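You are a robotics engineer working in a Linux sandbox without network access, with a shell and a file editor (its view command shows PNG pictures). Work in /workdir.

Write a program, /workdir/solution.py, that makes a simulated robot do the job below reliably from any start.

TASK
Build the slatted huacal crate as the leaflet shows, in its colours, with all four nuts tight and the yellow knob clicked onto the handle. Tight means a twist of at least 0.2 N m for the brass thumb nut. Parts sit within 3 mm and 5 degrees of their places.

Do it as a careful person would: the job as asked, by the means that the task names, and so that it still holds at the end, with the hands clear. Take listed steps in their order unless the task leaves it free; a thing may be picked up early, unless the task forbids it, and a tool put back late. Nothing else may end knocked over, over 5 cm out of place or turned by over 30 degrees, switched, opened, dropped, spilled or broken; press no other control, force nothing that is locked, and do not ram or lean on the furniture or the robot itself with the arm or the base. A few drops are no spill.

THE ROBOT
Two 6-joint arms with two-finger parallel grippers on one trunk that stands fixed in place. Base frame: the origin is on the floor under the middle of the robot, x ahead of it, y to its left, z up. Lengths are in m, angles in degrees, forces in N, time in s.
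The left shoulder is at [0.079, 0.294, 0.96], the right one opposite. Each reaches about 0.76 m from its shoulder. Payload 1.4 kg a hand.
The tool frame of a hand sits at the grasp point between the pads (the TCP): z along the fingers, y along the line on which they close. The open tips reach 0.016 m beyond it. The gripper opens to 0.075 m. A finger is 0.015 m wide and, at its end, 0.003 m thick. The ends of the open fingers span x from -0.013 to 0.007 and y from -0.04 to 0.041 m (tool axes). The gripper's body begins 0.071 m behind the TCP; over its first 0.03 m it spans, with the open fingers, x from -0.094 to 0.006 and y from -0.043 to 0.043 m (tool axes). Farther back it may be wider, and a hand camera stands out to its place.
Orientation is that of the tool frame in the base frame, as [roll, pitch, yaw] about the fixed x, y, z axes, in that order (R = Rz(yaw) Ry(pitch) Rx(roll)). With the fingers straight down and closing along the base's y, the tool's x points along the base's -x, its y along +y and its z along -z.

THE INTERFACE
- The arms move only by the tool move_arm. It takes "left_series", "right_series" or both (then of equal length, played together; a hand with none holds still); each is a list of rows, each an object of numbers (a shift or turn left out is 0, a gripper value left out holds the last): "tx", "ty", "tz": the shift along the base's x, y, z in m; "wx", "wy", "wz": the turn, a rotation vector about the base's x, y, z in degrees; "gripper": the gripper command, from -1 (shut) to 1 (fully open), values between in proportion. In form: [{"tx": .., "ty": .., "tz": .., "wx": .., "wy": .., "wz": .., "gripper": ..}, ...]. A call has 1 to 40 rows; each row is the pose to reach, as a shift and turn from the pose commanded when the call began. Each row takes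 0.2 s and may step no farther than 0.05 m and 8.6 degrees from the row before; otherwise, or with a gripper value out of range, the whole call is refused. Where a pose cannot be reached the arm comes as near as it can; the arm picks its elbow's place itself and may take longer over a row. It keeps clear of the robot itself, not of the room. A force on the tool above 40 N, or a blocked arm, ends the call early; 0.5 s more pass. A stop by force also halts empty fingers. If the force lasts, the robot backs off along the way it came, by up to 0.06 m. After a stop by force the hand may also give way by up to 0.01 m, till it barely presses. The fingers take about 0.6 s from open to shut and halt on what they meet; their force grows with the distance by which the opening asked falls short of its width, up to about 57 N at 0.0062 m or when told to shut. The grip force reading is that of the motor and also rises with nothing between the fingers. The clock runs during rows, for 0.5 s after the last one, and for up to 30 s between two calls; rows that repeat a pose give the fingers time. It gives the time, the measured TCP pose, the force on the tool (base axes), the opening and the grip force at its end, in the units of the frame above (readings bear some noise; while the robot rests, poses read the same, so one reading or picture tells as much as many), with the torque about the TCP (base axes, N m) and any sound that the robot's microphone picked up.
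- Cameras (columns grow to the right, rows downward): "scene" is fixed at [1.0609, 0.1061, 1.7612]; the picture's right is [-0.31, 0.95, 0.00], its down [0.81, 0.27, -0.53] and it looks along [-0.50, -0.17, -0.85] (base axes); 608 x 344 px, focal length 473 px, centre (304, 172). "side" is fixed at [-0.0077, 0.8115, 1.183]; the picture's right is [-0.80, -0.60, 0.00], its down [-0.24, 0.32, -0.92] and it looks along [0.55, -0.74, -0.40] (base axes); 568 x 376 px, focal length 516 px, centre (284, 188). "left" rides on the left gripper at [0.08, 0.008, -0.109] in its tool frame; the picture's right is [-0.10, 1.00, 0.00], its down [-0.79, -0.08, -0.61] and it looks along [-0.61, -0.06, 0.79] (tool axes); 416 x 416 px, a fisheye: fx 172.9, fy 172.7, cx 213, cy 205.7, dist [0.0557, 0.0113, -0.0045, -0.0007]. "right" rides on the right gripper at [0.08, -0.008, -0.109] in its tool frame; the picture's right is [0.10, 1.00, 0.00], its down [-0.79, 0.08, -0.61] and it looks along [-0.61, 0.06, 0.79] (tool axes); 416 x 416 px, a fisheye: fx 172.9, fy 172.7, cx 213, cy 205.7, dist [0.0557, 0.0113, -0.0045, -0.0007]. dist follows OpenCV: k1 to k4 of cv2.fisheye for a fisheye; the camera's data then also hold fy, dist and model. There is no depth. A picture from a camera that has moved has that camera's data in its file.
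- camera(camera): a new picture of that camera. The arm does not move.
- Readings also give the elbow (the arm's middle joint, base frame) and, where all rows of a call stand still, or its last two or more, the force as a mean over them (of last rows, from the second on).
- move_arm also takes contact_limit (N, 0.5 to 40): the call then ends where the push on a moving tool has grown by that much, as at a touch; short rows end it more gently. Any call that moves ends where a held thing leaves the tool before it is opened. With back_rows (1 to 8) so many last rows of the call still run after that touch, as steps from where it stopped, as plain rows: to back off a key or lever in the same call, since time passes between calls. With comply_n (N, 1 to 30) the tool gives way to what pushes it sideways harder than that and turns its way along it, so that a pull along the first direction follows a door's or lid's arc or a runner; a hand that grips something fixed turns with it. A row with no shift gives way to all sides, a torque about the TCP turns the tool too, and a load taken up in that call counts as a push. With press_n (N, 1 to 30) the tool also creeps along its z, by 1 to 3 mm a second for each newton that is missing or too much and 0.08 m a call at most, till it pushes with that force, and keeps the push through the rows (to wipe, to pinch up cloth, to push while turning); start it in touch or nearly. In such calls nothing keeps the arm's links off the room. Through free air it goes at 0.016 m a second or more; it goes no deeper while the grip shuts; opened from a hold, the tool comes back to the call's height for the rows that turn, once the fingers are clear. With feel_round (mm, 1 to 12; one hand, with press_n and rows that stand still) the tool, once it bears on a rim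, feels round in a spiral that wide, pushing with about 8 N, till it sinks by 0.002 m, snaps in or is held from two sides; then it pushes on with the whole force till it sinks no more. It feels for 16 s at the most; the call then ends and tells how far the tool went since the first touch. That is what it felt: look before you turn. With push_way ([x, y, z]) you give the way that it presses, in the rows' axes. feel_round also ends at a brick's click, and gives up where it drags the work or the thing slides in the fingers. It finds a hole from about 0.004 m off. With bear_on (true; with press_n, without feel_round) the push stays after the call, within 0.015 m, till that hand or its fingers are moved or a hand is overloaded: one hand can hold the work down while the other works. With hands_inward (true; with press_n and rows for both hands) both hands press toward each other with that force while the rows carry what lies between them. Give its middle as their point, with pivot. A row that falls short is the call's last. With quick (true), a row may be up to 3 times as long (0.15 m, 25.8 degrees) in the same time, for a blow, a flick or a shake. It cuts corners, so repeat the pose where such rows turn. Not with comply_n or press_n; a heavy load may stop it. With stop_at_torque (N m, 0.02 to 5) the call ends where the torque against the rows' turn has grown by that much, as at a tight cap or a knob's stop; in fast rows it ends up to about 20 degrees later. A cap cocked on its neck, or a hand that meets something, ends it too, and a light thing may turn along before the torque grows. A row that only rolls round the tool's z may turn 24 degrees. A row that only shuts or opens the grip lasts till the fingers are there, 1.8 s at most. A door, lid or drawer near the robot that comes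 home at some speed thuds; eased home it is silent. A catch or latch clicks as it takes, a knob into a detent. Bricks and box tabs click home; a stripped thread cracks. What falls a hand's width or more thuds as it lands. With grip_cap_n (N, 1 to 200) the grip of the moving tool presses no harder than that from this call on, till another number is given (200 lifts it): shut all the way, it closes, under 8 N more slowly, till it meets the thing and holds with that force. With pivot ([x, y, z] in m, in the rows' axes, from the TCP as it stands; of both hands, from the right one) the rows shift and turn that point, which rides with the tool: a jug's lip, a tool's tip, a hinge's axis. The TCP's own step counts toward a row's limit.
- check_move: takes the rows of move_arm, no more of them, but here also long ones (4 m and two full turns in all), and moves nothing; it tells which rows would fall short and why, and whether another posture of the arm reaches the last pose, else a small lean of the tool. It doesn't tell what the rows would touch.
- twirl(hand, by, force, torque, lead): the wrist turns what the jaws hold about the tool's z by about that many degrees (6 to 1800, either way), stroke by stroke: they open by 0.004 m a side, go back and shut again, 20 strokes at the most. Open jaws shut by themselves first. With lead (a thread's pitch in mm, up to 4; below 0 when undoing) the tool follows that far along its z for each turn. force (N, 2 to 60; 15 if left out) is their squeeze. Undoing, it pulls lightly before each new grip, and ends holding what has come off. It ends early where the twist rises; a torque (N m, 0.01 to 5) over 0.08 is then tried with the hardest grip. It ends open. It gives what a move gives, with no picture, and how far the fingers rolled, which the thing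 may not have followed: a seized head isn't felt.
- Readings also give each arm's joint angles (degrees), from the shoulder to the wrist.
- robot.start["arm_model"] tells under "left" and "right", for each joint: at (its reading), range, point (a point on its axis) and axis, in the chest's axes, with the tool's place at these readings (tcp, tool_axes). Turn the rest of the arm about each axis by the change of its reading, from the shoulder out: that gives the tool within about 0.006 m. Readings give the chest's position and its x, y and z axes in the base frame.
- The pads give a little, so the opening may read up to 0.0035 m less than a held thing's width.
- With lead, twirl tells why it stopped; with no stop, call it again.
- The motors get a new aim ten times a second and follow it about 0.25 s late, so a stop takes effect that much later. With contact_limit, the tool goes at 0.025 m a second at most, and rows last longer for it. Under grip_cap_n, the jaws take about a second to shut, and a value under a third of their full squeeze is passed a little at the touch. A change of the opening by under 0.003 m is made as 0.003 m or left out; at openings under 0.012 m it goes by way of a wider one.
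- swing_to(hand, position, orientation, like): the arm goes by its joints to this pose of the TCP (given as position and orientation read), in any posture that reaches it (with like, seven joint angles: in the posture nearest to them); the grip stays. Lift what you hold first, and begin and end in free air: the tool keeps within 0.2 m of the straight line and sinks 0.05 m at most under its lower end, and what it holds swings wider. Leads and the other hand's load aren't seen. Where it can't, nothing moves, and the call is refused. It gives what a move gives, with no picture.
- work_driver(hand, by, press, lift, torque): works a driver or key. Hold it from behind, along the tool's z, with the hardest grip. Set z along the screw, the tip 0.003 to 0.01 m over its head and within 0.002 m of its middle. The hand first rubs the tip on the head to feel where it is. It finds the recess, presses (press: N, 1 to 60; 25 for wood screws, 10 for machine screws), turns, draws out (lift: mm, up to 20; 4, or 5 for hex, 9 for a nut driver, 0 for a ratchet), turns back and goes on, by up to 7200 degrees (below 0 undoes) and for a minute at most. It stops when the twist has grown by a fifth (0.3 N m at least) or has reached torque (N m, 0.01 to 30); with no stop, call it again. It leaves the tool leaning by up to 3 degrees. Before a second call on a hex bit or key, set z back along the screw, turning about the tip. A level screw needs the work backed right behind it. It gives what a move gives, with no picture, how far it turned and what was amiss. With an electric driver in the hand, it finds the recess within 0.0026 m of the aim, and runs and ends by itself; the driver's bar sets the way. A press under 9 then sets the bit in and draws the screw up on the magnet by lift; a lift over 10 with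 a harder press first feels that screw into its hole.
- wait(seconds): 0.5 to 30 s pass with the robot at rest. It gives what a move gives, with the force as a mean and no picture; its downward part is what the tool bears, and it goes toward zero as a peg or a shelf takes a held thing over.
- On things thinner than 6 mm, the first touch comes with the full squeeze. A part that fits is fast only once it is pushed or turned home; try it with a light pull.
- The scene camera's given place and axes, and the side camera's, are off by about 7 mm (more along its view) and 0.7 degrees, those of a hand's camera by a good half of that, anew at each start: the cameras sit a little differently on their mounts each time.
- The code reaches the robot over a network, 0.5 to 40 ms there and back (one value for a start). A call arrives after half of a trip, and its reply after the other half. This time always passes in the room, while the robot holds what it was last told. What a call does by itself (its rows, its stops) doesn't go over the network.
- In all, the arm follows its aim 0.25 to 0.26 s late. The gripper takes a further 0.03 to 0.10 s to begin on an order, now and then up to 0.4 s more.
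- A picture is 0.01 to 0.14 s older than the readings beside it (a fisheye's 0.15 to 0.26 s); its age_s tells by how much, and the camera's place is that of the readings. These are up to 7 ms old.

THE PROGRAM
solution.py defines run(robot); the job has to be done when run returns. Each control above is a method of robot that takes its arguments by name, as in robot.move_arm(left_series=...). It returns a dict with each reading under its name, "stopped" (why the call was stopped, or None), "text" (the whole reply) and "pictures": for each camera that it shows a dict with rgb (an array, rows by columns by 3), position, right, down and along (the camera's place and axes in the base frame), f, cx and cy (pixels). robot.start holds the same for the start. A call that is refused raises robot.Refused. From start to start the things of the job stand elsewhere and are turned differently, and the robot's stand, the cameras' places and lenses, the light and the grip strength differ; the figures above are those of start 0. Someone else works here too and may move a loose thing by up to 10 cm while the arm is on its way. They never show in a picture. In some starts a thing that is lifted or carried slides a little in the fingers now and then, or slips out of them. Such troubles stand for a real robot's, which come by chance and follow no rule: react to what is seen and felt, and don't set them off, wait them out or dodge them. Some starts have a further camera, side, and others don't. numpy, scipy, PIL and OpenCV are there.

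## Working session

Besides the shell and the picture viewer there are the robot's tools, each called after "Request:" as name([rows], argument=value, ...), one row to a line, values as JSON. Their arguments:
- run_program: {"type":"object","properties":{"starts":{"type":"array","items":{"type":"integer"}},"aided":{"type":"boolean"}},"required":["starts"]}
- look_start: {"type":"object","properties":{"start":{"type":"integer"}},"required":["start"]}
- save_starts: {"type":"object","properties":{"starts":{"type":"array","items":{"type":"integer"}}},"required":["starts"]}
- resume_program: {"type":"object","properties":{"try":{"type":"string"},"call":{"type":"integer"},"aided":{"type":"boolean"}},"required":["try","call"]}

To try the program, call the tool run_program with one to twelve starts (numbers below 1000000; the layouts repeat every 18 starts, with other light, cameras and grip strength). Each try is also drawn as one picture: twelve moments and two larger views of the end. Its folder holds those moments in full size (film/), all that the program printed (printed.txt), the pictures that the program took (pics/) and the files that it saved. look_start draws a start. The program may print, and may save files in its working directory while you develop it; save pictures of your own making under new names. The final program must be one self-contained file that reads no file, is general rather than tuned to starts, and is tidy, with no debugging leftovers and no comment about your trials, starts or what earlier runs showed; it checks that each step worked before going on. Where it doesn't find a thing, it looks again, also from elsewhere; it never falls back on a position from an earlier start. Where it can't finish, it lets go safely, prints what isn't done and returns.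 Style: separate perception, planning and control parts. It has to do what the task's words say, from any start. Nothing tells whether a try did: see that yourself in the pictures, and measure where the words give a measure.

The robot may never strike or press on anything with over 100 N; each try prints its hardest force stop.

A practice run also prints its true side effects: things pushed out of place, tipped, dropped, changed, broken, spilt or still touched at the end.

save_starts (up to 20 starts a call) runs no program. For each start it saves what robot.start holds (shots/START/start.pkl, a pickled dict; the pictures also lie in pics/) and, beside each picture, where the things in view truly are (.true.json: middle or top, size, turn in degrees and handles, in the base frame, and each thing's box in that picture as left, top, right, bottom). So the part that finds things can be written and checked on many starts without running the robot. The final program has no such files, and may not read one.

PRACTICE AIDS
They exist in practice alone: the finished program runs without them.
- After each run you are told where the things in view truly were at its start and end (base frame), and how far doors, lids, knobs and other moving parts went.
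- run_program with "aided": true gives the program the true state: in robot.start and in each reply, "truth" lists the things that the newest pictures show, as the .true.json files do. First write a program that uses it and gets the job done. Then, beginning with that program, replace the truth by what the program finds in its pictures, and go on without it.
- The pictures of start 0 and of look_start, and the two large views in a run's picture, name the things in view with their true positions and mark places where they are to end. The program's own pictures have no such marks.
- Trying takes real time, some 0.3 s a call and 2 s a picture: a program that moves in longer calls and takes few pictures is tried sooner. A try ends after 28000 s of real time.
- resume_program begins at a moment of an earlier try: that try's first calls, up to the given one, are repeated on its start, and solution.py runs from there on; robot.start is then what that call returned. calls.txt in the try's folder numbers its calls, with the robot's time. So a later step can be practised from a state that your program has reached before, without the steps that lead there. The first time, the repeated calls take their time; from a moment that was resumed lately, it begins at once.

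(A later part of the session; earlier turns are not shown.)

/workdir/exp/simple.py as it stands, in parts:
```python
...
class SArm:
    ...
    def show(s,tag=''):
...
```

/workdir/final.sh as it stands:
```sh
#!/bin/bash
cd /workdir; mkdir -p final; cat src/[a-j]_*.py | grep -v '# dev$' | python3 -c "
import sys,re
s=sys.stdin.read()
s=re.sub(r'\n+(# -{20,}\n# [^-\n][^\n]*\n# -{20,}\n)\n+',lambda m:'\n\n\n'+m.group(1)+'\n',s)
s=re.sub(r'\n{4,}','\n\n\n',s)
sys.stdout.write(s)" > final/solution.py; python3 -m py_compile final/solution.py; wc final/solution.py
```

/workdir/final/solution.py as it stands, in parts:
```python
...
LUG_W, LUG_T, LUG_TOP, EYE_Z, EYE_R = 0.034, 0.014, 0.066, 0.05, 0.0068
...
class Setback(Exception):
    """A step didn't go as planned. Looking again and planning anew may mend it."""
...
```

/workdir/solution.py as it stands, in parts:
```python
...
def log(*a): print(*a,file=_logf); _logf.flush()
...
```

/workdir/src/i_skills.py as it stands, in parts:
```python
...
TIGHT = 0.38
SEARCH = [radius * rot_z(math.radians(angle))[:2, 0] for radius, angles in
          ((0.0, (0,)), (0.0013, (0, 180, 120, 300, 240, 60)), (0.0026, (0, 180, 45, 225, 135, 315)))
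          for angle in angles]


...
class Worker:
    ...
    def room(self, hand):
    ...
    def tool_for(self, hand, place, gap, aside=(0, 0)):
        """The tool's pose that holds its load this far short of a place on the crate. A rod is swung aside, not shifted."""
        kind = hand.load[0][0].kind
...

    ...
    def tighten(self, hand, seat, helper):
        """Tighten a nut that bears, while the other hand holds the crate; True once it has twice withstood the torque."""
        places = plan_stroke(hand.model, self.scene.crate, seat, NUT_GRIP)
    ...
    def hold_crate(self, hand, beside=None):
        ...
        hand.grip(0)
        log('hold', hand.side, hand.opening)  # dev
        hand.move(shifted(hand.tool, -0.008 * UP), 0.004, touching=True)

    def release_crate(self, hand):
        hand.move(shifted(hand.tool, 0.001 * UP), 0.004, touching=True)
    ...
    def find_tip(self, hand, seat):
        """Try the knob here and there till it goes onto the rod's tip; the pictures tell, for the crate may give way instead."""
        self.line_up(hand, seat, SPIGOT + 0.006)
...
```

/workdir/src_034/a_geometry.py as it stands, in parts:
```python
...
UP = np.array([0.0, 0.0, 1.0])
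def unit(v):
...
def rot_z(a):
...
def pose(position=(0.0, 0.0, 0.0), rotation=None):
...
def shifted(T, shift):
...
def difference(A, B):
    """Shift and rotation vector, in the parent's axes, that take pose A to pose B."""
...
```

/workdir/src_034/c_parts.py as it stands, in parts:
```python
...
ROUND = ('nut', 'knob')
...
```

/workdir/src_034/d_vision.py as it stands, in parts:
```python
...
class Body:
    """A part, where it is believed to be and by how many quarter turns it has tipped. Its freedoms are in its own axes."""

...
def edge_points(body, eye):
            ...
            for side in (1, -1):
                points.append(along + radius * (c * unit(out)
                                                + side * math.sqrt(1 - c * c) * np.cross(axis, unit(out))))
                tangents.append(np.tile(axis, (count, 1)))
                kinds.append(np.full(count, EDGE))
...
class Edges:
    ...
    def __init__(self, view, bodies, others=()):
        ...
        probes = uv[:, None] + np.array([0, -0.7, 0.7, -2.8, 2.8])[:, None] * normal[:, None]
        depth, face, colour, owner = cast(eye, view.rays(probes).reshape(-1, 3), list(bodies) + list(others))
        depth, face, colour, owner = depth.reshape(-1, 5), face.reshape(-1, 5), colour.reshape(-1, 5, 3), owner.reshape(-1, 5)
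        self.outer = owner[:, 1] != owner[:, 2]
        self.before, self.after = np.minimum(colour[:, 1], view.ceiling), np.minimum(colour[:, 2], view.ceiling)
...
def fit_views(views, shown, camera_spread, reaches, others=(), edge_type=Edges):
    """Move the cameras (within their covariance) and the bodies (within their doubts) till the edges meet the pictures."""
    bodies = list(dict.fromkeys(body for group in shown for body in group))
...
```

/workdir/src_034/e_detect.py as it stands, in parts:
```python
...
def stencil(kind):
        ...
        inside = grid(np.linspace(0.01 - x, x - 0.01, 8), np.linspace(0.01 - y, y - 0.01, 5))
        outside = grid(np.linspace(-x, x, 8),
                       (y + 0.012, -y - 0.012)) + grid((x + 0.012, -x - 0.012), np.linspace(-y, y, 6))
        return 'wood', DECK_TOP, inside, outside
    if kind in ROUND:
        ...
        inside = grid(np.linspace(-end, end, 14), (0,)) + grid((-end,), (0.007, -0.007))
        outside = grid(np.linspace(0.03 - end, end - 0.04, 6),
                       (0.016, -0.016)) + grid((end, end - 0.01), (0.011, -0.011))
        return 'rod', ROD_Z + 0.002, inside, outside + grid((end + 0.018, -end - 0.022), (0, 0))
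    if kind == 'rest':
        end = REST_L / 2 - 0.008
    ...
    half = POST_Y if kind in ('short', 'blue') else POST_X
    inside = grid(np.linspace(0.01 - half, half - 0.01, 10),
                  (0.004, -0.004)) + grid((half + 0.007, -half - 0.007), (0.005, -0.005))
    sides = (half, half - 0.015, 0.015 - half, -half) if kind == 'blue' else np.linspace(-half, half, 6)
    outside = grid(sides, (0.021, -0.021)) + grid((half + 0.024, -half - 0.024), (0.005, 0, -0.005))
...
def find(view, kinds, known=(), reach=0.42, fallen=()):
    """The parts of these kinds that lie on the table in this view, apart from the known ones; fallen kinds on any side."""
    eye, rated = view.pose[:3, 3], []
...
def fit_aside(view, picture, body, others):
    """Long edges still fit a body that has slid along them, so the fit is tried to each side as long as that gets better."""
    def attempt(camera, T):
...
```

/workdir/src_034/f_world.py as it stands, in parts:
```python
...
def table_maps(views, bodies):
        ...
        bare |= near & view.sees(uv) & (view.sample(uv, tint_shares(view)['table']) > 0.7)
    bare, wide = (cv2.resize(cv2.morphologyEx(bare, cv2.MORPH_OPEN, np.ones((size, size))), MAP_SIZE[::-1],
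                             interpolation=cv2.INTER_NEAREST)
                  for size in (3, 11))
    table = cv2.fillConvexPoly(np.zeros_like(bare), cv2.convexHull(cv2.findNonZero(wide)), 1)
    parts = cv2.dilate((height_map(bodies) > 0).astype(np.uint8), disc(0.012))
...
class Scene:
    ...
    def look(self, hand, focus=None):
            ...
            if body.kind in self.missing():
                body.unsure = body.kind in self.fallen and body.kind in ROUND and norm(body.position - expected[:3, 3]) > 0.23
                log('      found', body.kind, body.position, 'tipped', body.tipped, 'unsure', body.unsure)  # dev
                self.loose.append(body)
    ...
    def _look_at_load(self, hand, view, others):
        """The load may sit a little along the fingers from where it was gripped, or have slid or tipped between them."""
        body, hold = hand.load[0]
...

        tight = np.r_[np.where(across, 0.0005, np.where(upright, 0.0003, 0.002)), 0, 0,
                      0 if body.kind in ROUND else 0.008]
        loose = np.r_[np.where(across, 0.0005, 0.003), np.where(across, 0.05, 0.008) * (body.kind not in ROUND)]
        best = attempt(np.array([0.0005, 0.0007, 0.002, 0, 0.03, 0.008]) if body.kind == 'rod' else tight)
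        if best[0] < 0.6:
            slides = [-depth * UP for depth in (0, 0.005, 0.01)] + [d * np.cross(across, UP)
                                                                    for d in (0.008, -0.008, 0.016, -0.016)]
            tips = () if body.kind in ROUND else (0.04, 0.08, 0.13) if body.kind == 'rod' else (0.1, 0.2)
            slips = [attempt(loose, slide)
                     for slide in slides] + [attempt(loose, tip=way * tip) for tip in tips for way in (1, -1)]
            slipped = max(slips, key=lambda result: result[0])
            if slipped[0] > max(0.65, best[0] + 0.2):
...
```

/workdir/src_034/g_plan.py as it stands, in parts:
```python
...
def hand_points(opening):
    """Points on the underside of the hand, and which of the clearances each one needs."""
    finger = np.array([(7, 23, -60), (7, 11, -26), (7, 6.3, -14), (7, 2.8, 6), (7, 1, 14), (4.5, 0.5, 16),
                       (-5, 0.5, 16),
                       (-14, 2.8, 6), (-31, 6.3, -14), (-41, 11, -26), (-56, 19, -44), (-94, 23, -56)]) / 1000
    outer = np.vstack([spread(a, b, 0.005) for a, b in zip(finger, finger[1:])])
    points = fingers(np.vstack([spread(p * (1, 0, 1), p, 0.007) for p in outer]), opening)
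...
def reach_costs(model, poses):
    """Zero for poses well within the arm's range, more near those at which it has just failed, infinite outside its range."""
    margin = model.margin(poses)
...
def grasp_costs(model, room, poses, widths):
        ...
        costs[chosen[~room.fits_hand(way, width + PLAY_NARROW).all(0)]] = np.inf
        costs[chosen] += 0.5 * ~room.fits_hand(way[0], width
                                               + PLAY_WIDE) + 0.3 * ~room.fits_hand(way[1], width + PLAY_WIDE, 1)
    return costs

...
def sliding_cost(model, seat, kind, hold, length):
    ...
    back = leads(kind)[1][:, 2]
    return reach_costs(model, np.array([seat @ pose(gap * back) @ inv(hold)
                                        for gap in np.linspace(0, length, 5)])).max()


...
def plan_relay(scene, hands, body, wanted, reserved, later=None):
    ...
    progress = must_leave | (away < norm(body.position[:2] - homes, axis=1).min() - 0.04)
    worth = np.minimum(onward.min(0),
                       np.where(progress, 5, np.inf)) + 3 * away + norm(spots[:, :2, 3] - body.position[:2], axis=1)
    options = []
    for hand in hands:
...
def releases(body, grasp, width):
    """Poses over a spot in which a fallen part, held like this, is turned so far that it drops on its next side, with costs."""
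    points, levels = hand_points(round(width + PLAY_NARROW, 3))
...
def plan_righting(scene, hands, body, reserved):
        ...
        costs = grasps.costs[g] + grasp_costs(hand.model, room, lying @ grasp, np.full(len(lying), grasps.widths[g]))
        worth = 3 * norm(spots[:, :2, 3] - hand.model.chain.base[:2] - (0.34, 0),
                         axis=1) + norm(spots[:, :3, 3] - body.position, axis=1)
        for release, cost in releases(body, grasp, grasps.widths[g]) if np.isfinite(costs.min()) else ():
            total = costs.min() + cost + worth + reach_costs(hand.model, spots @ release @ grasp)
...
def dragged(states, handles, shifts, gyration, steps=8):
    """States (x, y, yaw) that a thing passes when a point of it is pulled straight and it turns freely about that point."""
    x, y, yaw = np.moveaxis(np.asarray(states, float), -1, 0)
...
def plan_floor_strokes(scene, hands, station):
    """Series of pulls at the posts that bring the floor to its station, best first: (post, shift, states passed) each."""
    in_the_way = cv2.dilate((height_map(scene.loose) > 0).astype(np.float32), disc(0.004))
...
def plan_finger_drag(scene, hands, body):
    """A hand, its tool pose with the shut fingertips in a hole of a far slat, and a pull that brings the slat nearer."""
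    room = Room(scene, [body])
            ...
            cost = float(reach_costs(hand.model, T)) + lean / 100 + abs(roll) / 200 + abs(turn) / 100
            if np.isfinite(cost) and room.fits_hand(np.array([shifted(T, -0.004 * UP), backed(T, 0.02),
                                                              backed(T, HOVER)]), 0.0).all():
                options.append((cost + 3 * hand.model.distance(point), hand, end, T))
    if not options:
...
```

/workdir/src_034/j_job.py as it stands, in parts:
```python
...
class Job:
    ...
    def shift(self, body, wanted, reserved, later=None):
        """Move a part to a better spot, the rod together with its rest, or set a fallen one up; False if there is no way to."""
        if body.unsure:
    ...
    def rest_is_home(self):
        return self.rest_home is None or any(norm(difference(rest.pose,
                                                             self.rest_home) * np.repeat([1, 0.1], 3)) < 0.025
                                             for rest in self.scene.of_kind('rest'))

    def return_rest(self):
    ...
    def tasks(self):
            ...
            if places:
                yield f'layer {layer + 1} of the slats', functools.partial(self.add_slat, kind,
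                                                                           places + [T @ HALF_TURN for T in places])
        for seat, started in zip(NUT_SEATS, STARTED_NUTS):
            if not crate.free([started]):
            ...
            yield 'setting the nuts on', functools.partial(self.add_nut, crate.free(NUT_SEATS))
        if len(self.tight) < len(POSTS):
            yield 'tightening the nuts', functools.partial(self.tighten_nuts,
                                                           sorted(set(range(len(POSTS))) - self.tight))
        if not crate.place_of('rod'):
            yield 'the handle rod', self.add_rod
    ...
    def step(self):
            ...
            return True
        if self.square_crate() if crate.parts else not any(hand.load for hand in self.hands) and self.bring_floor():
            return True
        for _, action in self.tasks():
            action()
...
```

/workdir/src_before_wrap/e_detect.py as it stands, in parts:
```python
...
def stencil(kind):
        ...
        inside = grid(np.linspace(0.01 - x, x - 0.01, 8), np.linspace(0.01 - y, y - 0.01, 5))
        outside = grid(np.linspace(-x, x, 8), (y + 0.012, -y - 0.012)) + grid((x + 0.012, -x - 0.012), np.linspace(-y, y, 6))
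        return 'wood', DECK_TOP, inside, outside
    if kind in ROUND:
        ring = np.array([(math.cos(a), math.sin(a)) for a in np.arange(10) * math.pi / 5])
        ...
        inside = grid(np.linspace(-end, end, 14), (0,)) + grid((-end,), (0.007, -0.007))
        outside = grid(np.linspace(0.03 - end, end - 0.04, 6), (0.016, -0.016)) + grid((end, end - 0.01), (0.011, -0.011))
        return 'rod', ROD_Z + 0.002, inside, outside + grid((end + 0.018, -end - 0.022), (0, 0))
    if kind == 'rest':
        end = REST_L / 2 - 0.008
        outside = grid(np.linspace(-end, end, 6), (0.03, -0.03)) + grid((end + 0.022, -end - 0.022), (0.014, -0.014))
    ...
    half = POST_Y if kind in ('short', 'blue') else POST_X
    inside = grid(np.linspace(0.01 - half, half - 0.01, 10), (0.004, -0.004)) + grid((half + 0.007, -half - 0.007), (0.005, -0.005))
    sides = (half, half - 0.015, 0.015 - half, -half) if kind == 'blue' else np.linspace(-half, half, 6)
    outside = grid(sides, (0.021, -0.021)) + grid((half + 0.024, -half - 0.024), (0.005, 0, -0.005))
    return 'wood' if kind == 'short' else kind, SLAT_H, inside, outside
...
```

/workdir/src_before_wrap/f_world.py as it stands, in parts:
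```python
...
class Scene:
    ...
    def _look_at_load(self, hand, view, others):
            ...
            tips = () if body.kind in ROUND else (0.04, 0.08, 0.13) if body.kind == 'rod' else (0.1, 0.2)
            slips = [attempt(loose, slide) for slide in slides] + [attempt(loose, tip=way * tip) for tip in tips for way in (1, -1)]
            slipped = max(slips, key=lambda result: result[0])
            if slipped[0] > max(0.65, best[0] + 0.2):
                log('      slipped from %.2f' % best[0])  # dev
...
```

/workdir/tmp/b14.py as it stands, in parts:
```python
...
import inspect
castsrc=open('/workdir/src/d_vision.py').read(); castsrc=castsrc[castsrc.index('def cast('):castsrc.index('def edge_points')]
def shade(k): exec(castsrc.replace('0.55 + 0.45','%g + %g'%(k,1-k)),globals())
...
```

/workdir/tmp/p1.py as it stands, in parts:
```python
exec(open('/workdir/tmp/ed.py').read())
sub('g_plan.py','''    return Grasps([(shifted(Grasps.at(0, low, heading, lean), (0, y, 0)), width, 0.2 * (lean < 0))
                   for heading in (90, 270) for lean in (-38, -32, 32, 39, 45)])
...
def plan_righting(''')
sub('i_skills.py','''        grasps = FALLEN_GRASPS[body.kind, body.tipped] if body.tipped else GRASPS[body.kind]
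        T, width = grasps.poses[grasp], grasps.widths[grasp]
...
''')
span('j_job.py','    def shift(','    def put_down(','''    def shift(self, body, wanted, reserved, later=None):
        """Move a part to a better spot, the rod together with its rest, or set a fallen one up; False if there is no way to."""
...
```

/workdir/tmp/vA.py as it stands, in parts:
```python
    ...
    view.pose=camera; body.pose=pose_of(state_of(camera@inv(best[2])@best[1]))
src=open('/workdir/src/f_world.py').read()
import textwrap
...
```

```bash
cd /workdir && cat src/h_control.py; sed -n 75,200p src/c_parts.py; cat src/b_kinematics.py
```

```text
# --------------------------------------------------------------------------------------
# Control: one arm
# --------------------------------------------------------------------------------------

FULL_OPENING = 0.075


def ran_through(reading):
    return not reading['stopped'] and 'as far as the arm can' not in reading['text']


def heard(reading, sound):
    return sound in str(reading.get('heard', ''))


def move_together(hands, aims):
    """Take both hands' commands evenly to new poses in the same time."""
    steps = [difference(hand.aim, aim) for hand, aim in zip(hands, aims)]
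    count = min(30, max(len(line(hand.aim, aim, 0.008, 0.03)) for hand, aim in zip(hands, aims)))
    series = {}
    for hand, step in zip(hands, steps):
        series.update(hand.rows([displaced(hand.aim, step * min(1, k / count)) for k in range(1, count + 3)]))
    reading = hands[0].robot.move_arm(**series)
    for hand, aim in zip(hands, aims):
        hand.take_reading(reading, aim if ran_through(reading) else None)
    return reading


class Hand:
    """Moves the true tool along poses, making up for the soft joints, and keeps track of what it holds."""

    def __init__(self, robot, side):
        self.robot, self.side, self.model = robot, side, ArmModel(side)
        self.reading = robot.start
        self.aim = self._read_pose()
        self.lag = np.zeros(6)
        self.mount = camera_mount(View(robot.start['pictures'][side]), self.aim, self.opening)
        self.load, self.grasp, self.shut, self.errand = [], None, False, self.aim

    def _read_pose(self):
        turn = Rotation.from_euler('xyz', self.reading[self.side + '_orientation'], degrees=True)
        return pose(self.reading[self.side + '_position'], turn.as_matrix())

    @property
    def joints(self):
        return self.model.chain.inverse(self._read_pose(), or_stretched=True)

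    @property
    def tool(self):
        return self.model.tool(self.joints)

    @property
    def opening(self):
        return self.reading[self.side + '_grip_width']

    @property
    def force(self):
        return np.array(self.reading[self.side + '_force'])

    @property
    def torque(self):
        return np.array(self.reading[self.side + '_torque'])

    def view(self):
        view = View(self.robot.camera(camera=self.side)['pictures'][self.side])
        view.pose = self.tool @ self.mount
        hide_gripper(view, self.tool, self.opening)
        return view

    def take_reading(self, reading, aim=None):
        """Without an aim, the call has ended somewhere on its way and the arm rests there."""
        self.reading = reading
        self.aim = displaced(self._read_pose(), self.lag) if aim is None else aim
        self.carry(self.load)

    def carry(self, load):
        """The bodies that go with the tool, each with its pose in the tool's frame; the gripped one first."""
        self.load = load
        for body, hold in load:
            body.pose = self.tool @ hold

    @property
    def hold(self):
        return self.load[0][1]

    def correct(self, change=None):
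        """Add what a picture says about the tool's pose here, or forget all that on leaving for elsewhere."""
        self.model.drift = np.eye(4) if change is None else change @ self.model.drift
        self.carry(self.load)

    def forget_tilt(self):
        """A picture tells the tool's place far better than its tilt, so only the place is handed on to the next one."""
        place = self.tool[:3, 3]
        self.correct()
        self.correct(pose(place - self.tool[:3, 3]))

    def rows(self, aims, opening=None):
        rows = []
        for aim in aims:
            step = difference(self.aim, aim)
            rows.append(dict(zip(('tx', 'ty', 'tz', 'wx', 'wy', 'wz'), np.r_[step[:3], np.degrees(step[3:])].tolist())))
            if opening is not None:
                rows[-1]['gripper'] = float(np.clip(2 * opening / FULL_OPENING - 1, -1, 1))
        return {self.side + '_series': rows}

    def _send(self, aims, opening=None, **options):
        reading = self.robot.move_arm(**self.rows(aims, opening), **options)
        self.take_reading(reading, aims[-1] if ran_through(reading) else None)
        return not reading['stopped'] and norm(difference(self.aim, aims[-1]) * np.repeat([1, 0.1], 3)) < 0.01

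    def _nominal(self, T):
        q = self.model.joints(T)
        if np.isnan(q).any():
            raise Setback('a pose is out of reach')
        return self.model.chain.forward(q)

    def _command(self, T):
        """The aim that makes up for the lag, as far as the wrist's range allows."""
        aim, chain = displaced(self._nominal(T), self.lag), self.model.chain
        q = chain.inverse(aim)
        wrist = np.clip(q[3:], 0.994 * chain.low[3:], 0.994 * chain.high[3:])
        return chain.forward(np.r_[q[:3], wrist]) if np.abs(wrist - q[3:]).max() > 0 else aim

    def follow(self, poses, touching=False, **options):
        """One row for each pose. What a free move ends short by is added to the next ones."""
        aims = [self.aim]
        for T in poses:
            aims += list(line(aims[-1], self._command(T), 0.048, math.radians(25 if 'quick' in options else 8.4)))
        for first in range(1, len(aims), 20):
            if not self._send(aims[first:first + 20], **options):
                return False
        if not touching:
            goal = self._nominal(poses[-1])
            self.lag = difference(goal, aims[-1]) + 0.7 * difference(self._read_pose(), goal)
        return True

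    def must_follow(self, poses, **options):
        if not self.follow(poses, **options):
            raise Setback(f'the {self.side} arm was stopped: {self.reading["stopped"] or "out of reach"}')

    def move(self, T, pace=0.02, **options):
        self.must_follow([*line(self.tool, T, pace, 5 * pace), T], **options)

    def settle(self, T, tolerance=0.001, tries=4):
        for _ in range(tries):
            error = difference(self.tool, T)
            if norm(error[:3]) < tolerance and norm(error[3:]) < 8 * tolerance:
                return
            self.must_follow([T, T])

    def approach(self, T, tolerance=0.0007):
        """Bring the load to a pose always from the same side: the first joint has play that its reading doesn't show."""
        aside = 0.005 * self.model.sign * rot_z(self.model.bearing(T[:3, 3]))[:, 1]
        for _ in range(2):
            self.must_follow([shifted(T, k * aside) for k in (1, 1, 0.5, 0.2, 0, 0)])
            if norm(lead_offsets(self.load[0][0], T @ self.hold)[:, :2], axis=1).max() < tolerance:
                return

    def grip(self, opening, force=200):
        self.shut = opening == 0
        self._send([self.aim], opening, grip_cap_n=force)
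        if self.shut:
            self._send([self.aim] * 2)
        """This shape and another one that is set square to it."""
        s, R = Shape(), np.rint(T[:3, :3])
        s.boxes = self.boxes + [(apply(T, c), np.abs(R) @ half, paint) for c, half, paint in other.boxes]
        s.cylinders = self.cylinders + [(apply(T, c), R @ axis, *more) for c, axis, *more in other.cylinders]
        s.holes = self.holes + [(apply(T, c), R @ axis, radius) for c, axis, radius in other.holes]
        s._edges = self._edges + [[*apply(T, e[:3]), *(e[3:12].reshape(3, 3) @ R.T).ravel(), e[12]]
                                  for e in other.edges]
        return s.done()


def slat_shape(half_span, colour, lug=False):
    s = Shape()
    s.box((0, 0, SLAT_H / 2), (2 * (half_span + SLAT_END), SLAT_W, SLAT_H), colour)
    for end in (1, -1):
        s.hole((end * half_span, 0, SLAT_H), UP, HOLE_R)
    if lug:
        s.box((0, 0, (SLAT_H + LUG_TOP) / 2), (LUG_W, LUG_T, LUG_TOP - SLAT_H), colour)
        for face in (1, -1):
            s.hole((0, face * LUG_T / 2, EYE_Z), (0, face, 0), EYE_R)
    return s.done()


def floor_shape():
    s = Shape()
    length, width = 2 * (POST_X + DECK_RIM), 2 * (POST_Y + DECK_RIM)
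    s.box((0, 0, DECK_TOP - DECK_H / 2), (length, width, DECK_H), 'wood')
    for k in (-1.5, -0.5, 0.5, 1.5):
        y = k * (width + PLANK_GAP) / 5
        s.line((-length / 2, y, DECK_TOP), (length / 2, y, DECK_TOP), (UP, UP), GROOVE, 0.008)
    shaft = POST_TOP - THREAD - DECK_TOP
    for x in (POST_X, -POST_X):
        for y in (POST_Y, -POST_Y):
            s.cylinder((x, y, DECK_TOP + shaft / 2), UP, POST_R, shaft, 'steel', ())
            s.cylinder((x, y, POST_TOP - THREAD / 2), UP, POST_R, THREAD, 'thread', (), 0.003)
    return s.done()


def nut_shape():
    s = Shape()
    s.cylinder((0, 0, NUT_H - NUT_HEAD / 2), UP, NUT_R, NUT_HEAD, 'brass')
    s.cylinder((0, 0, (NUT_H - NUT_HEAD) / 2), UP, NUT_COLLAR_R, NUT_H - NUT_HEAD, 'brass', ())
    s.hole((0, 0, NUT_H), UP, NUT_BORE)
    return s.done()


def knob_shape():
    s = Shape()
    s.cylinder((0, 0, KNOB_H / 2), UP, KNOB_R, KNOB_H, 'yellow')
    s.cylinder((0, 0, KNOB_H + KNOB_CAP_H / 2), UP, KNOB_CAP_R, KNOB_CAP_H, 'yellow', ())
    return s.done()


def rod_shape():
    """Along x, the tip ahead."""
    s = Shape()
    s.cylinder((HEAD_L / 2, 0, ROD_Z), (1, 0, 0), ROD_R, ROD_L - HEAD_L, 'rod', (1,))
    s.cylinder(((HEAD_L - ROD_L) / 2, 0, ROD_Z), (1, 0, 0), HEAD_R, HEAD_L, 'rod', spacing=0.003)
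    return s.done()


def rest_shape():
    s = Shape()
    s.box((0, 0, REST_H / 2), (REST_L, REST_W, REST_H), 'wood')
    cheek = REST_W / 2 - ROD_R - 0.001
    for x in (1, -1):
        for y in (1, -1):
            s.box((x * (REST_L - REST_BLOCK) / 2, y * (REST_W - cheek) / 2, (REST_H + REST_TOP) / 2),
                  (REST_BLOCK, cheek, REST_TOP - REST_H), 'wood')
    return s.done()


def kit_shapes():
    shapes = {colour: slat_shape(POST_X, colour) for colour in ('red', 'white', 'green')}
    shapes.update(short=slat_shape(POST_Y, 'wood'), blue=slat_shape(POST_Y, 'blue', True), floor=floor_shape(),
                  nut=nut_shape(), knob=knob_shape(), rod=rod_shape(), rest=rest_shape())
    return shapes


SHAPES = kit_shapes()


def tipped_over(shape, angle):
    """The pose of a shape that is turned about its x axis and just touches the ground."""
    R = rot_x(angle)
    lows = [c @ R[2] - half @ np.abs(R[2]) for c, half, _ in shape.boxes]
    lows += [c @ R[2] - half * abs(axis @ R[2]) - r * norm(np.cross(axis, R[2]))
             for c, axis, r, half, *_ in shape.cylinders]
    return pose((0, -R[1, 2] * SLAT_H / 2, -min(lows)), R)


def fallen_shape(kind, quarters):
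    """A part on its side or upside down; a round one then shows its underside."""
    s = Shape().joined(SHAPES[kind], np.eye(4))
    if kind in ROUND:
        s.hole((0, 0, 0), -UP, NUT_BORE if kind == 'nut' else ROD_R)
    if kind == 'nut':
        s.circle(np.zeros(3), -UP, NUT_COLLAR_R, EDGE, 16)
    return Shape().joined(s.done(), tipped_over(s, quarters * math.pi / 2))


FALLEN = {(kind, quarters): fallen_shape(kind, quarters) for kind in LAYERS + ROUND
          for quarters in range(1, 2 + (kind in ROUND))}


def leads(kind):
    """The points of a part that go ahead when it is fitted, and axes whose z points back along its way."""
    if kind == 'rod':
        return ROD_TIP[None], rot_y(-math.pi / 2)
    return np.array([centre * (1, 1, 0) for centre, axis, _ in SHAPES[kind].holes if axis[2]]
                    or [np.zeros(3)]), np.eye(3)


def swung(shift):
    """The change of the rod's pose that shifts its tip so, while its head only follows lengthwise."""
    return pose(ROD_END + shift * (1, 0, 0), rot(np.cross((1, 0, 0), shift) / ROD_L)) @ pose(-ROD_END)


def lead_offsets(body, goal):
    """How far a part's leading points are from where they'd be at a pose: two ways across its way, and back along it."""
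    points, axes = leads(body.kind)
    return (apply(inv(goal) @ body.pose, points) - points) @ axes

# --------------------------------------------------------------------------------------
# Kinematics
# --------------------------------------------------------------------------------------

class Chain:
    """Closed-form kinematics of one arm. Angles: swing, shoulder, elbow, wrist, side, roll."""

    OFFSET, UPPER, FORE_X, FORE_Z, WRIST, TOOL_X, TOOL_Z = 0.02, 0.264, 0.245, 0.06, 0.074, 0.044, 0.1663

    def __init__(self, sign):
        """Swung far inward, the arm would meet the trunk."""
        self.base = np.array([0.06, 0.3 * sign, 0.96])
        self.low = np.radians([-108 + 32 * sign, -35, 28, -88, -88, -118])
        self.high = np.radians([108 + 32 * sign, 118, 175, 88, 88, 118])

    def frames(self, q):
        """Points on the six axes, the axes, and the tool's pose."""
        R = rot_z(q[0])
        points, axes = [self.base], [UP]
        p = self.base + R[:, 0] * self.OFFSET
        for angle, link in ((q[1], (0, 0, self.UPPER)), (q[2] - math.pi / 2, (self.FORE_X, 0, self.FORE_Z)),
                            (q[3] - math.pi / 2, (0, 0, -self.WRIST))):
            points.append(p)
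            axes.append(R[:, 1])
            R = R @ rot_y(angle)
            p = p + R @ link
        points += [p, p]
        axes.append(-R[:, 0])
        R = R @ rot_x(-q[4])
        axes.append(-R[:, 2])
        R = R @ rot_z(-q[5]) @ np.diag([-1.0, 1.0, -1.0])
        return np.array(points), np.array(axes), pose(p + R @ (self.TOOL_X, 0, self.TOOL_Z), R)

    def forward(self, q):
        return self.frames(q)[2]

    def inverse(self, T, or_stretched=False):
        """Joint angles for poses (..., 4, 4), elbow up. Where the arm is too short: NaN, or those of the stretched arm."""
        x, z = T[..., :3, 0], T[..., :3, 2]
        w = T[..., :3, 3] - self.TOOL_X * x - self.TOOL_Z * z - self.base
        swing = np.arctan2(w[..., 1], w[..., 0])
        c, s = np.cos(swing), np.sin(swing)
        z_out, z_side, z_up = z[..., 0] * c + z[..., 1] * s, z[..., 1] * c - z[..., 0] * s, z[..., 2]
        pitch = np.arctan2(-z_out, -z_up)
        side = -np.arcsin(np.clip(z_side, -1, 1))
        hinge = np.stack([np.cos(pitch) * c, np.cos(pitch) * s, -np.sin(pitch)], -1)
        roll = np.arctan2((hinge * T[..., :3, 1]).sum(-1), -(hinge * x).sum(-1))
        out = np.hypot(w[..., 0], w[..., 1]) - self.OFFSET + self.WRIST * np.sin(pitch)
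        up = w[..., 2] + self.WRIST * np.cos(pitch)
        fore = math.hypot(self.FORE_X, self.FORE_Z)
        straightness = (out ** 2 + up ** 2 - self.UPPER ** 2 - fore ** 2) / (2 * self.UPPER * fore)
        with np.errstate(invalid='ignore'):
            bend = np.arccos(np.minimum(straightness, 0.9999) if or_stretched else straightness)
        shoulder = np.arctan2(out, up) - np.arctan2(fore * np.sin(bend), self.UPPER + fore * np.cos(bend))
        elbow = bend + math.atan2(self.FORE_Z, self.FORE_X)
        return np.stack([swing, shoulder, elbow, wrap(pitch + math.pi - shoulder - elbow), side, roll], -1)

    def margin(self, q):
        """Least distance (radians) of a joint from its end; negative where out of reach."""
        return np.nan_to_num(np.minimum(q - self.low, self.high - q).min(-1), nan=-1.0)


class ArmModel:
    """Where the tool truly is for given joint readings: the chain and its calibration."""

    def __init__(self, side):
        self.sign = 1 if side == 'left' else -1
        self.chain, self.troubles = Chain(self.sign), []
        self.set_errors(np.zeros(12))

    def set_errors(self, errors):
        """A shift and a turn of the arm's base, then the joints' offsets."""
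        self.errors = errors
        self.base = displaced(pose(self.chain.base), errors[:6]) @ pose(-self.chain.base)
        self.drift = np.eye(4)

    def tool(self, q):
        return self.drift @ self.base @ self.chain.forward(q + self.errors[6:])

    def joints(self, T):
        return self.chain.inverse(inv(self.drift @ self.base) @ T) - self.errors[6:]

    def margin(self, T):
        return self.chain.margin(self.joints(T))

    def swing(self, A, B, pace):
        """Poses after A up to B with all joints turning evenly."""
        a, b = self.joints(A), self.joints(B)
        step = difference(A, B)
        n = max(1, math.ceil(max(norm(step[:3]), 0.27 * norm(step[3:]), 0.2 * np.abs(b - a).max()) / pace))
        return np.array([self.tool(a + (b - a) * k / n) for k in range(1, n + 1)])

    def bearing(self, point):
        return math.atan2(point[1] - self.chain.base[1], point[0] - self.chain.base[0])

    def distance(self, point):
        return math.hypot(point[1] - self.chain.base[1], point[0] - self.chain.base[0])
```

```bash
cd /workdir && cat > tmp/p.py <<'E'
exec(open('/workdir/tmp/ed.py').read())
sub('b_kinematics.py','"""Joint angles for poses (..., 4, 4), elbow up. Where the arm is too short: NaN, or those of the stretched arm."""',
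 '"""Joint angles for poses (..., 4, 4), elbow up. Beyond reach: NaN, or those of the stretched arm."""')
sub('c_parts.py','''"""How far a part's leading points are from where they'd be at a pose: two ways across its way, and back along it."""''',
 '''"""How far a part's leading points are from their goals: two ways across its way, and back along it."""''')
sub('c_parts.py','''    return np.array([centre * (1, 1, 0) for centre, axis, _ in SHAPES[kind].holes if axis[2]]
                    or [np.zeros(3)]), np.eye(3)
''','''    holes = [centre * (1, 1, 0) for centre, axis, _ in SHAPES[kind].holes if axis[2]]
    return np.array(holes or [np.zeros(3)]), np.eye(3)
''')
sub('d_vision.py','''"""A part, where it is believed to be and by how many quarter turns it has tipped. Its freedoms are in its own axes."""''',
 '''"""A part: its believed pose, the doubt of that (own axes), and by how many quarter turns it has tipped."""''')
sub('d_vision.py','''        depth, face, colour, owner = cast(eye, view.rays(probes).reshape(-1, 3), list(bodies) + list(others))
        depth, face, colour, owner = depth.reshape(-1, 5), face.reshape(-1, 5), colour.reshape(-1, 5, 3), owner.reshape(-1, 5)
''','''        met = cast(eye, view.rays(probes).reshape(-1, 3), list(bodies) + list(others))
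        depth, face, colour, owner = (values.reshape(-1, 5, *values.shape[1:]) for values in met)
''')
sub('d_vision.py','''"""Move the cameras (within their covariance) and the bodies (within their doubts) till the edges meet the pictures."""''',
 '''"""Move the cameras and the bodies, within their doubts, till the edges meet the pictures."""''')
sub('d_vision.py','''                points.append(along + radius * (c * unit(out)
                                                + side * math.sqrt(1 - c * c) * np.cross(axis, unit(out))))
''','''                grazed = c * unit(out) + side * math.sqrt(1 - c * c) * np.cross(axis, unit(out))
                points.append(along + radius * grazed)
''')
sub('e_detect.py','''"""The parts of these kinds that lie on the table in this view, apart from the known ones; fallen kinds on any side."""''',
 '''"""The parts of these kinds that this view shows on the table, but for known ones; fallen kinds on any side."""''')
sub('e_detect.py','''"""Long edges still fit a body that has slid along them, so the fit is tried to each side as long as that gets better."""''',
 '''"""Long edges still fit a body that has slid along them, so the fit is tried to each side while it improves."""''')
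sub('e_detect.py','''        outside = grid(np.linspace(-x, x, 8),
                       (y + 0.012, -y - 0.012)) + grid((x + 0.012, -x - 0.012), np.linspace(-y, y, 6))
''','''        outside = grid(np.linspace(-x, x, 8), (y + 0.012, -y - 0.012))
        outside += grid((x + 0.012, -x - 0.012), np.linspace(-y, y, 6))
''')
sub('e_detect.py','''        outside = grid(np.linspace(0.03 - end, end - 0.04, 6),
                       (0.016, -0.016)) + grid((end, end - 0.01), (0.011, -0.011))
        return 'rod', ROD_Z + 0.002, inside, outside + grid((end + 0.018, -end - 0.022), (0, 0))
''','''        outside = grid(np.linspace(0.03 - end, end - 0.04, 6), (0.016, -0.016))
        outside += grid((end, end - 0.01), (0.011, -0.011)) + grid((end + 0.018, -end - 0.022), (0, 0))
        return 'rod', ROD_Z + 0.002, inside, outside
''')
sub('e_detect.py','''    inside = grid(np.linspace(0.01 - half, half - 0.01, 10),
                  (0.004, -0.004)) + grid((half + 0.007, -half - 0.007), (0.005, -0.005))
''','''    inside = grid(np.linspace(0.01 - half, half - 0.01, 10), (0.004, -0.004))
    inside += grid((half + 0.007, -half - 0.007), (0.005, -0.005))
''')
sub('f_world.py','''                body.unsure = body.kind in self.fallen and body.kind in ROUND and norm(body.position - expected[:3, 3]) > 0.23
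''','''                far = norm(body.position - expected[:3, 3]) > 0.23
                body.unsure = body.kind in self.fallen and body.kind in ROUND and far
''')
sub('f_world.py','''"""The load may sit a little along the fingers from where it was gripped, or have slid or tipped between them."""''',
 '''"""The load may sit a little off from where it was gripped, or have slid or tipped between the fingers."""''')
sub('f_world.py','''        tight = np.r_[np.where(across, 0.0005, np.where(upright, 0.0003, 0.002)), 0, 0,
                      0 if body.kind in ROUND else 0.008]
''','''        twist = 0 if body.kind in ROUND else 0.008
        tight = np.r_[np.where(across, 0.0005, np.where(upright, 0.0003, 0.002)), 0, 0, twist]
''')
sub('f_world.py','''            slides = [-depth * UP for depth in (0, 0.005, 0.01)] + [d * np.cross(across, UP)
                                                                    for d in (0.008, -0.008, 0.016, -0.016)]
''','''            slides = [-depth * UP for depth in (0, 0.005, 0.01)]
            slides += [shift * np.cross(across, UP) for shift in (0.008, -0.008, 0.016, -0.016)]
''')
sub('f_world.py','''            slips = [attempt(loose, slide)
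                     for slide in slides] + [attempt(loose, tip=way * tip) for tip in tips for way in (1, -1)]
''','''            slips = [attempt(loose, slide) for slide in slides]
            slips += [attempt(loose, tip=way * tip) for tip in tips for way in (1, -1)]
''')
sub('f_world.py','''        bare, wide''' if False else '''    bare, wide = (cv2.resize(cv2.morphologyEx(bare, cv2.MORPH_OPEN, np.ones((size, size))), MAP_SIZE[::-1],
                             interpolation=cv2.INTER_NEAREST)
                  for size in (3, 11))
''','''    opened = [cv2.morphologyEx(bare, cv2.MORPH_OPEN, np.ones((size, size))) for size in (3, 11)]
    bare, wide = (cv2.resize(area, MAP_SIZE[::-1], interpolation=cv2.INTER_NEAREST) for area in opened)
''')
sub('g_plan.py','''    finger = np.array([(7, 23, -60), (7, 11, -26), (7, 6.3, -14), (7, 2.8, 6), (7, 1, 14), (4.5, 0.5, 16),
                       (-5, 0.5, 16),
                       (-14, 2.8, 6), (-31, 6.3, -14), (-41, 11, -26), (-56, 19, -44), (-94, 23, -56)]) / 1000
''','''    finger = np.array([(7, 23, -60), (7, 11, -26), (7, 6.3, -14), (7, 2.8, 6), (7, 1, 14), (4.5, 0.5, 16),
                       (-5, 0.5, 16), (-14, 2.8, 6), (-31, 6.3, -14), (-41, 11, -26), (-56, 19, -44),
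                       (-94, 23, -56)]) / 1000
''')
sub('g_plan.py','''"""Zero for poses well within the arm's range, more near those at which it has just failed, infinite outside its range."""''',
 '''"""Zero for poses well within the arm's range, more near those where it has just failed, infinite outside."""''')
sub('g_plan.py','''        costs[chosen] += 0.5 * ~room.fits_hand(way[0], width
                                               + PLAY_WIDE) + 0.3 * ~room.fits_hand(way[1], width + PLAY_WIDE, 1)
''','''        wide = width + PLAY_WIDE
        costs[chosen] += 0.5 * ~room.fits_hand(way[0], wide) + 0.3 * ~room.fits_hand(way[1], wide, 1)
''')
sub('g_plan.py','''    return reach_costs(model, np.array([seat @ pose(gap * back) @ inv(hold)
                                        for gap in np.linspace(0, length, 5)])).max()
''','''    poses = np.array([seat @ pose(gap * back) @ inv(hold) for gap in np.linspace(0, length, 5)])
    return reach_costs(model, poses).max()
''')
sub('g_plan.py','''    worth = np.minimum(onward.min(0),
                       np.where(progress, 5, np.inf)) + 3 * away + norm(spots[:, :2, 3] - body.position[:2], axis=1)
''','''    carried = norm(spots[:, :2, 3] - body.position[:2], axis=1)
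    worth = np.minimum(onward.min(0), np.where(progress, 5, np.inf)) + 3 * away + carried
''')
sub('g_plan.py','''"""Poses over a spot in which a fallen part, held like this, is turned so far that it drops on its next side, with costs."""''',
 '''"""Poses over a spot, with their costs, from which a fallen part that is held like this drops on its next side."""''')
sub('g_plan.py','''        worth = 3 * norm(spots[:, :2, 3] - hand.model.chain.base[:2] - (0.34, 0),
                         axis=1) + norm(spots[:, :3, 3] - body.position, axis=1)
''','''        away = norm(spots[:, :2, 3] - hand.model.chain.base[:2] - (0.34, 0), axis=1)
        worth = 3 * away + norm(spots[:, :3, 3] - body.position, axis=1)
''')
sub('g_plan.py','''"""States (x, y, yaw) that a thing passes when a point of it is pulled straight and it turns freely about that point."""''',
 '''"""States (x, y, yaw) that a thing passes when it is pulled straight by a point about which it turns freely."""''')
sub('g_plan.py','''"""Series of pulls at the posts that bring the floor to its station, best first: (post, shift, states passed) each."""''',
 '''"""Series of pulls (post, shift, states passed) that bring the floor to its station, best first."""''')
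sub('g_plan.py','''"""A hand, its tool pose with the shut fingertips in a hole of a far slat, and a pull that brings the slat nearer."""''',
 '''"""A hand, its tool pose with the shut fingertips in a far slat's hole, and a pull that brings the slat nearer."""''')
sub('g_plan.py','''            if np.isfinite(cost) and room.fits_hand(np.array([shifted(T, -0.004 * UP), backed(T, 0.02),
                                                              backed(T, HOVER)]), 0.0).all():
''','''            descent = np.array([shifted(T, -0.004 * UP), backed(T, 0.02), backed(T, HOVER)])
            if np.isfinite(cost) and room.fits_hand(descent, 0.0).all():
''')
sub('h_control.py','''"""Bring the load to a pose always from the same side: the first joint has play that its reading doesn't show."""''',
 '''"""Bring the load to a pose always from one side: the first joint has play that its reading doesn't show."""''')
sub('i_skills.py','''SEARCH = [radius * rot_z(math.radians(angle))[:2, 0] for radius, angles in
          ((0.0, (0,)), (0.0013, (0, 180, 120, 300, 240, 60)), (0.0026, (0, 180, 45, 225, 135, 315)))
          for angle in angles]
''','''SEARCH_RINGS = ((0.0, (0,)), (0.0013, (0, 180, 120, 300, 240, 60)), (0.0026, (0, 180, 45, 225, 135, 315)))
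SEARCH = [radius * rot_z(math.radians(angle))[:2, 0] for radius, angles in SEARCH_RINGS for angle in angles]
''')
sub('i_skills.py','''"""The tool's pose that holds its load this far short of a place on the crate. A rod is swung aside, not shifted."""''',
 '''"""The tool's pose that holds its load this far short of a place on the crate; a rod swings aside."""''')
sub('i_skills.py','''"""Tighten a nut that bears, while the other hand holds the crate; True once it has twice withstood the torque."""''',
 '''"""Tighten a nut while the other hand holds the crate; True once it has twice withstood the torque."""''')
sub('i_skills.py','''"""Try the knob here and there till it goes onto the rod's tip; the pictures tell, for the crate may give way instead."""''',
 '''"""Try the knob here and there till the pictures show it on the rod's tip; the crate may give way instead."""''')
sub('j_job.py','''"""Move a part to a better spot, the rod together with its rest, or set a fallen one up; False if there is no way to."""''',
 '''"""Move a part to a better spot, the rod with its rest, or set a fallen one up; False if there is no way."""''')
sub('j_job.py','''        return self.rest_home is None or any(norm(difference(rest.pose,
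                                                             self.rest_home) * np.repeat([1, 0.1], 3)) < 0.025
                                             for rest in self.scene.of_kind('rest'))
''','''        if self.rest_home is None:
            return True
        misses = [difference(rest.pose, self.rest_home) for rest in self.scene.of_kind('rest')]
        return any(norm(miss * np.repeat([1, 0.1], 3)) < 0.025 for miss in misses)
''')
sub('j_job.py','''                yield f'layer {layer + 1} of the slats', functools.partial(self.add_slat, kind,
                                                                           places + [T @ HALF_TURN for T in places])
''','''                either_way = places + [T @ HALF_TURN for T in places]
                yield f'layer {layer + 1} of the slats', functools.partial(self.add_slat, kind, either_way)
''')
sub('j_job.py','''        if len(self.tight) < len(POSTS):
            yield 'tightening the nuts', functools.partial(self.tighten_nuts,
                                                           sorted(set(range(len(POSTS))) - self.tight))
''','''        slack = [number for number in range(len(POSTS)) if number not in self.tight]
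        if slack:
            yield 'tightening the nuts', functools.partial(self.tighten_nuts, slack)
''')
sub('j_job.py','''        if self.square_crate() if crate.parts else not any(hand.load for hand in self.hands) and self.bring_floor():
            return True
''','''        if crate.parts and self.square_crate():
            return True
        if not crate.parts and not any(hand.load for hand in self.hands) and self.bring_floor():
            return True
''')
E
python3 tmp/p.py && ./final.sh; awk 'length>120 {print FILENAME": "FNR": "$0}' final/solution.py; python3 tmp/unused.py; grep -n "dev\b\|log(\|traceback\|\.note\|start [0-9]" final/solution.py; grep -n "#" final/solution.py | grep -v "# ---" ; sed -n 278,301p src/g_plan.py; sed -n 40,103p src/a_geometry.py
```

```text
  3014  17786 147599 final/solution.py
unused arg __init__ others
undefined set()
long []
773:# A typical colour, and the spread of log(R/G), log(B/G) and log(brightness) about it.
785:        c = np.log(rgb + np.float32(8))
786:        return c[..., 0] - c[..., 1], c[..., 2] - c[..., 1], np.log(rgb.sum(-1) / 3 + 1)
951:        c = np.log(np.asarray(c, np.float32) + 8)
21:# Geometry
108:# Kinematics
207:# The parts of the kit
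403:# Perception: cameras and fitting shapes to pictures
706:# Perception: the hand in its own camera
709:# A finger's outline (mm, from its pad): down its back, round the tip, up its inner edge.
770:# Perception: finding parts by their colours
773:# A typical colour, and the spread of log(R/G), log(B/G) and log(brightness) about it.
1033:# Perception: calibration and the map of the table
1183:# Perception: keeping track of the parts
1301:        # From behind the rod, the crate shows too little of itself to tell a turn from a shift.
1397:# Planning: room for the hand
1517:# Planning: grasps
1669:# Planning: places to put things down
1813:# Planning: dragging things over the table
1964:# Control: one arm
2129:# Control: handling parts
2509:        # The tip sinks as it presses, so it is aimed a little high.
2654:# The job

def free_spots(scene, body, without, reserved):
    """Poses on the table at which the body would lie clear of everything and outside the reserved area."""
    taken = (height_map([b for b in scene.bodies if b not in without]) > 0) | scene.clutter | reserved
    taken = cv2.dilate(taken.astype(np.uint8), disc(0.02)) | cv2.dilate((~scene.table).astype(np.uint8), disc(0.014))
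    footprint = np.vstack([apply(inv(body.pose) @ b.pose, outline_points(b.shape)) for b in without])
    footprint = np.unique(np.round(footprint * (1, 1, 0) / 0.004), axis=0) * 0.004
    x, y = np.mgrid[0.22:0.64:0.02, -0.64:0.65:0.02].reshape(2, -1)
    centres = np.column_stack([x, y, np.full(len(x), TABLE_Z)])
    centres = centres[taken[cells(centres)] == 0]
    spots = []
    for yaw in np.arange(24) * math.pi / 12:
        R = rot_z(yaw)
        spots += [pose(p, R) for p in centres[~taken[cells(centres[:, None] + footprint @ R.T)].any(1)]]
    return np.array(spots).reshape(-1, 4, 4)


def later_room(scene, crate_pose):
    """The room once the crate is built, give or take a little, and the loose parts are gone."""
    shape = Shape()
    shape.box((0, 0, 0.08), (2 * POST_X + 0.05, 2 * POST_Y + 0.05, 0.16), 'wood')
    return Room(scene, scene.bodies, [Body('floor', crate_pose, shape.done())])


    return axis * math.atan2(sine, cosine) / (sine + 1e-15) if cosine > -0.9 else Rotation.from_matrix(R).as_rotvec()


def rot_x(a):
    return rot([a, 0.0, 0.0])


def rot_y(a):
    return rot([0.0, a, 0.0])


def rot_z(a):
    return rot([0.0, 0.0, a])


def pose(position=(0.0, 0.0, 0.0), rotation=None):
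    T = np.eye(4)
    T[:3, 3] = position
    if rotation is not None:
        T[:3, :3] = rotation
    return T


def apply(T, points):
    return np.asarray(points, float) @ T[:3, :3].T + T[:3, 3]


def shifted(T, shift):
    return pose(T[:3, 3] + shift, T[:3, :3])


def difference(A, B):
    """Shift and rotation vector, in the parent's axes, that take pose A to pose B."""
    return np.r_[B[:3, 3] - A[:3, 3], rotvec(B[:3, :3] @ A[:3, :3].T)]


def displaced(T, step):
    return pose(T[:3, 3] + step[:3], rot(step[3:]) @ T[:3, :3])


def line(A, B, distance, angle):
    """Evenly spaced poses after A up to B, no step longer than the distance or the angle."""
    step = difference(A, B)
    n = max(1, math.ceil(max(norm(step[:3]) / distance, norm(step[3:]) / angle)))
    return np.array([displaced(A, step * k / n) for k in range(1, n + 1)])


def yaw_of(T):
    return math.atan2(T[1, 0], T[0, 0])


def wrap(angle, period=2 * math.pi):
    return (angle + period / 2) % period - period / 2


def placed(states, points):
    """Where points of a thing lie in each of its states (x, y, yaw)."""
    z = (points[:, 0] + 1j * points[:, 1]) * np.exp(1j * states[..., 2:]) + states[..., :1] + 1j * states[..., 1:2]
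    return np.stack([z.real, z.imag], -1)


def hand_pose(position, heading, lean=0.0):
    """Fingers down, camera behind; they lean forward along the heading. Angles in degrees."""
    return pose(position, rot_z(math.radians(heading)) @ rot_y(-math.radians(lean)) @ np.diag([-1.0, 1.0, -1.0]))
```

```bash
cd /workdir && grep -h "^hold" runs/03[014]_*/dev.txt | awk '{print $3}' | sort -n | sed -n '1,3p;$p' | tr '\n' ' '; grep -h "^hold" runs/03[014]_*/dev.txt | wc -l
cat > tmp/p.py <<'E'
exec(open('/workdir/tmp/ed.py').read())
sub('i_skills.py','''        log('hold', hand.side, hand.opening)  # dev
''','''        log('hold', hand.side, hand.opening)  # dev
        if abs(hand.opening - LUG_W) > 0.005:
            raise Setback('the grasp on the crate failed')
''')
E
cat > tmp/same.py <<'E'
"""replay a logged run against final/solution.py and compare every call"""
import os,sys,pickle,time
os.environ.setdefault('OPENBLAS_NUM_THREADS','1')
import cv2, numpy as np
run=sys.argv[1]; f=open(f'/workdir/runs/{run}/log.pkl','rb')
class End(BaseException): pass
def nxt():
    try: n,name,kw,r=pickle.load(f)
    except EOFError: raise End()
    for p in r.get('pictures',{}).values(): p['rgb']=cv2.imdecode(p.pop('png'),1)
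    return name,kw,r
def flat(x):
    if isinstance(x,dict): return [v for k in sorted(x) for v in flat(x[k])]
    if isinstance(x,list): return [v for y in x for v in flat(y)]
    return [hash(x)%1000] if isinstance(x,str) else [float(x)]
class Robot:
    class Refused(Exception): pass
    def __init__(s): s.start=nxt()[2]; s.n=0; s.worst=0
    def __getattr__(s,name):
        def call(**kw):
            k,old,r=nxt(); s.n+=1; a,b=flat(kw),flat(old)
            if k!=name or len(a)!=len(b): print('diverged',s.n,k,name); raise End()
            s.worst=max(s.worst,np.abs(np.array(a)-b).max())
            return r
        return call
G={'__name__':'sol'}; exec(compile(open('/workdir/final/solution.py').read(),'sol','exec'),G); R=Robot()
try: G['run'](R)
except End: pass
print(run,'calls',R.n,'worst',R.worst,time.process_time())
E
python3 tmp/p.py && ./final.sh && (python3 tmp/same.py 034_start100 > tmp/rp1.txt 2>&1 & python3 tmp/same.py 034_start97 > tmp/rp2.txt 2>&1; wait); cat tmp/rp1.txt tmp/rp2.txt
```

```text
0.0329 0.0329 0.0329 0.0333 106
  3016  17799 147704 final/solution.py
Setback: the nut part is not where it was
diverged 1159 move_arm move_arm
034_start100 calls 1159 worst 0 98.941891274
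Setback: the floor part is not where it was
Setback: the floor part is not where it was
The crate is built.
034_start97 calls 1482 worst 0 145.819781851
```

```bash
cd /workdir && cp final/solution.py solution.py && rm -rf src_035 && cp -r src src_035 && cp solution.py final/solution_035.py && grep -c "open(\|pickle\|truth" solution.py; md5sum solution.py
```

```text
0
fd0ec8d3c2fd07988c5e88758c1c14e7  solution.py
```

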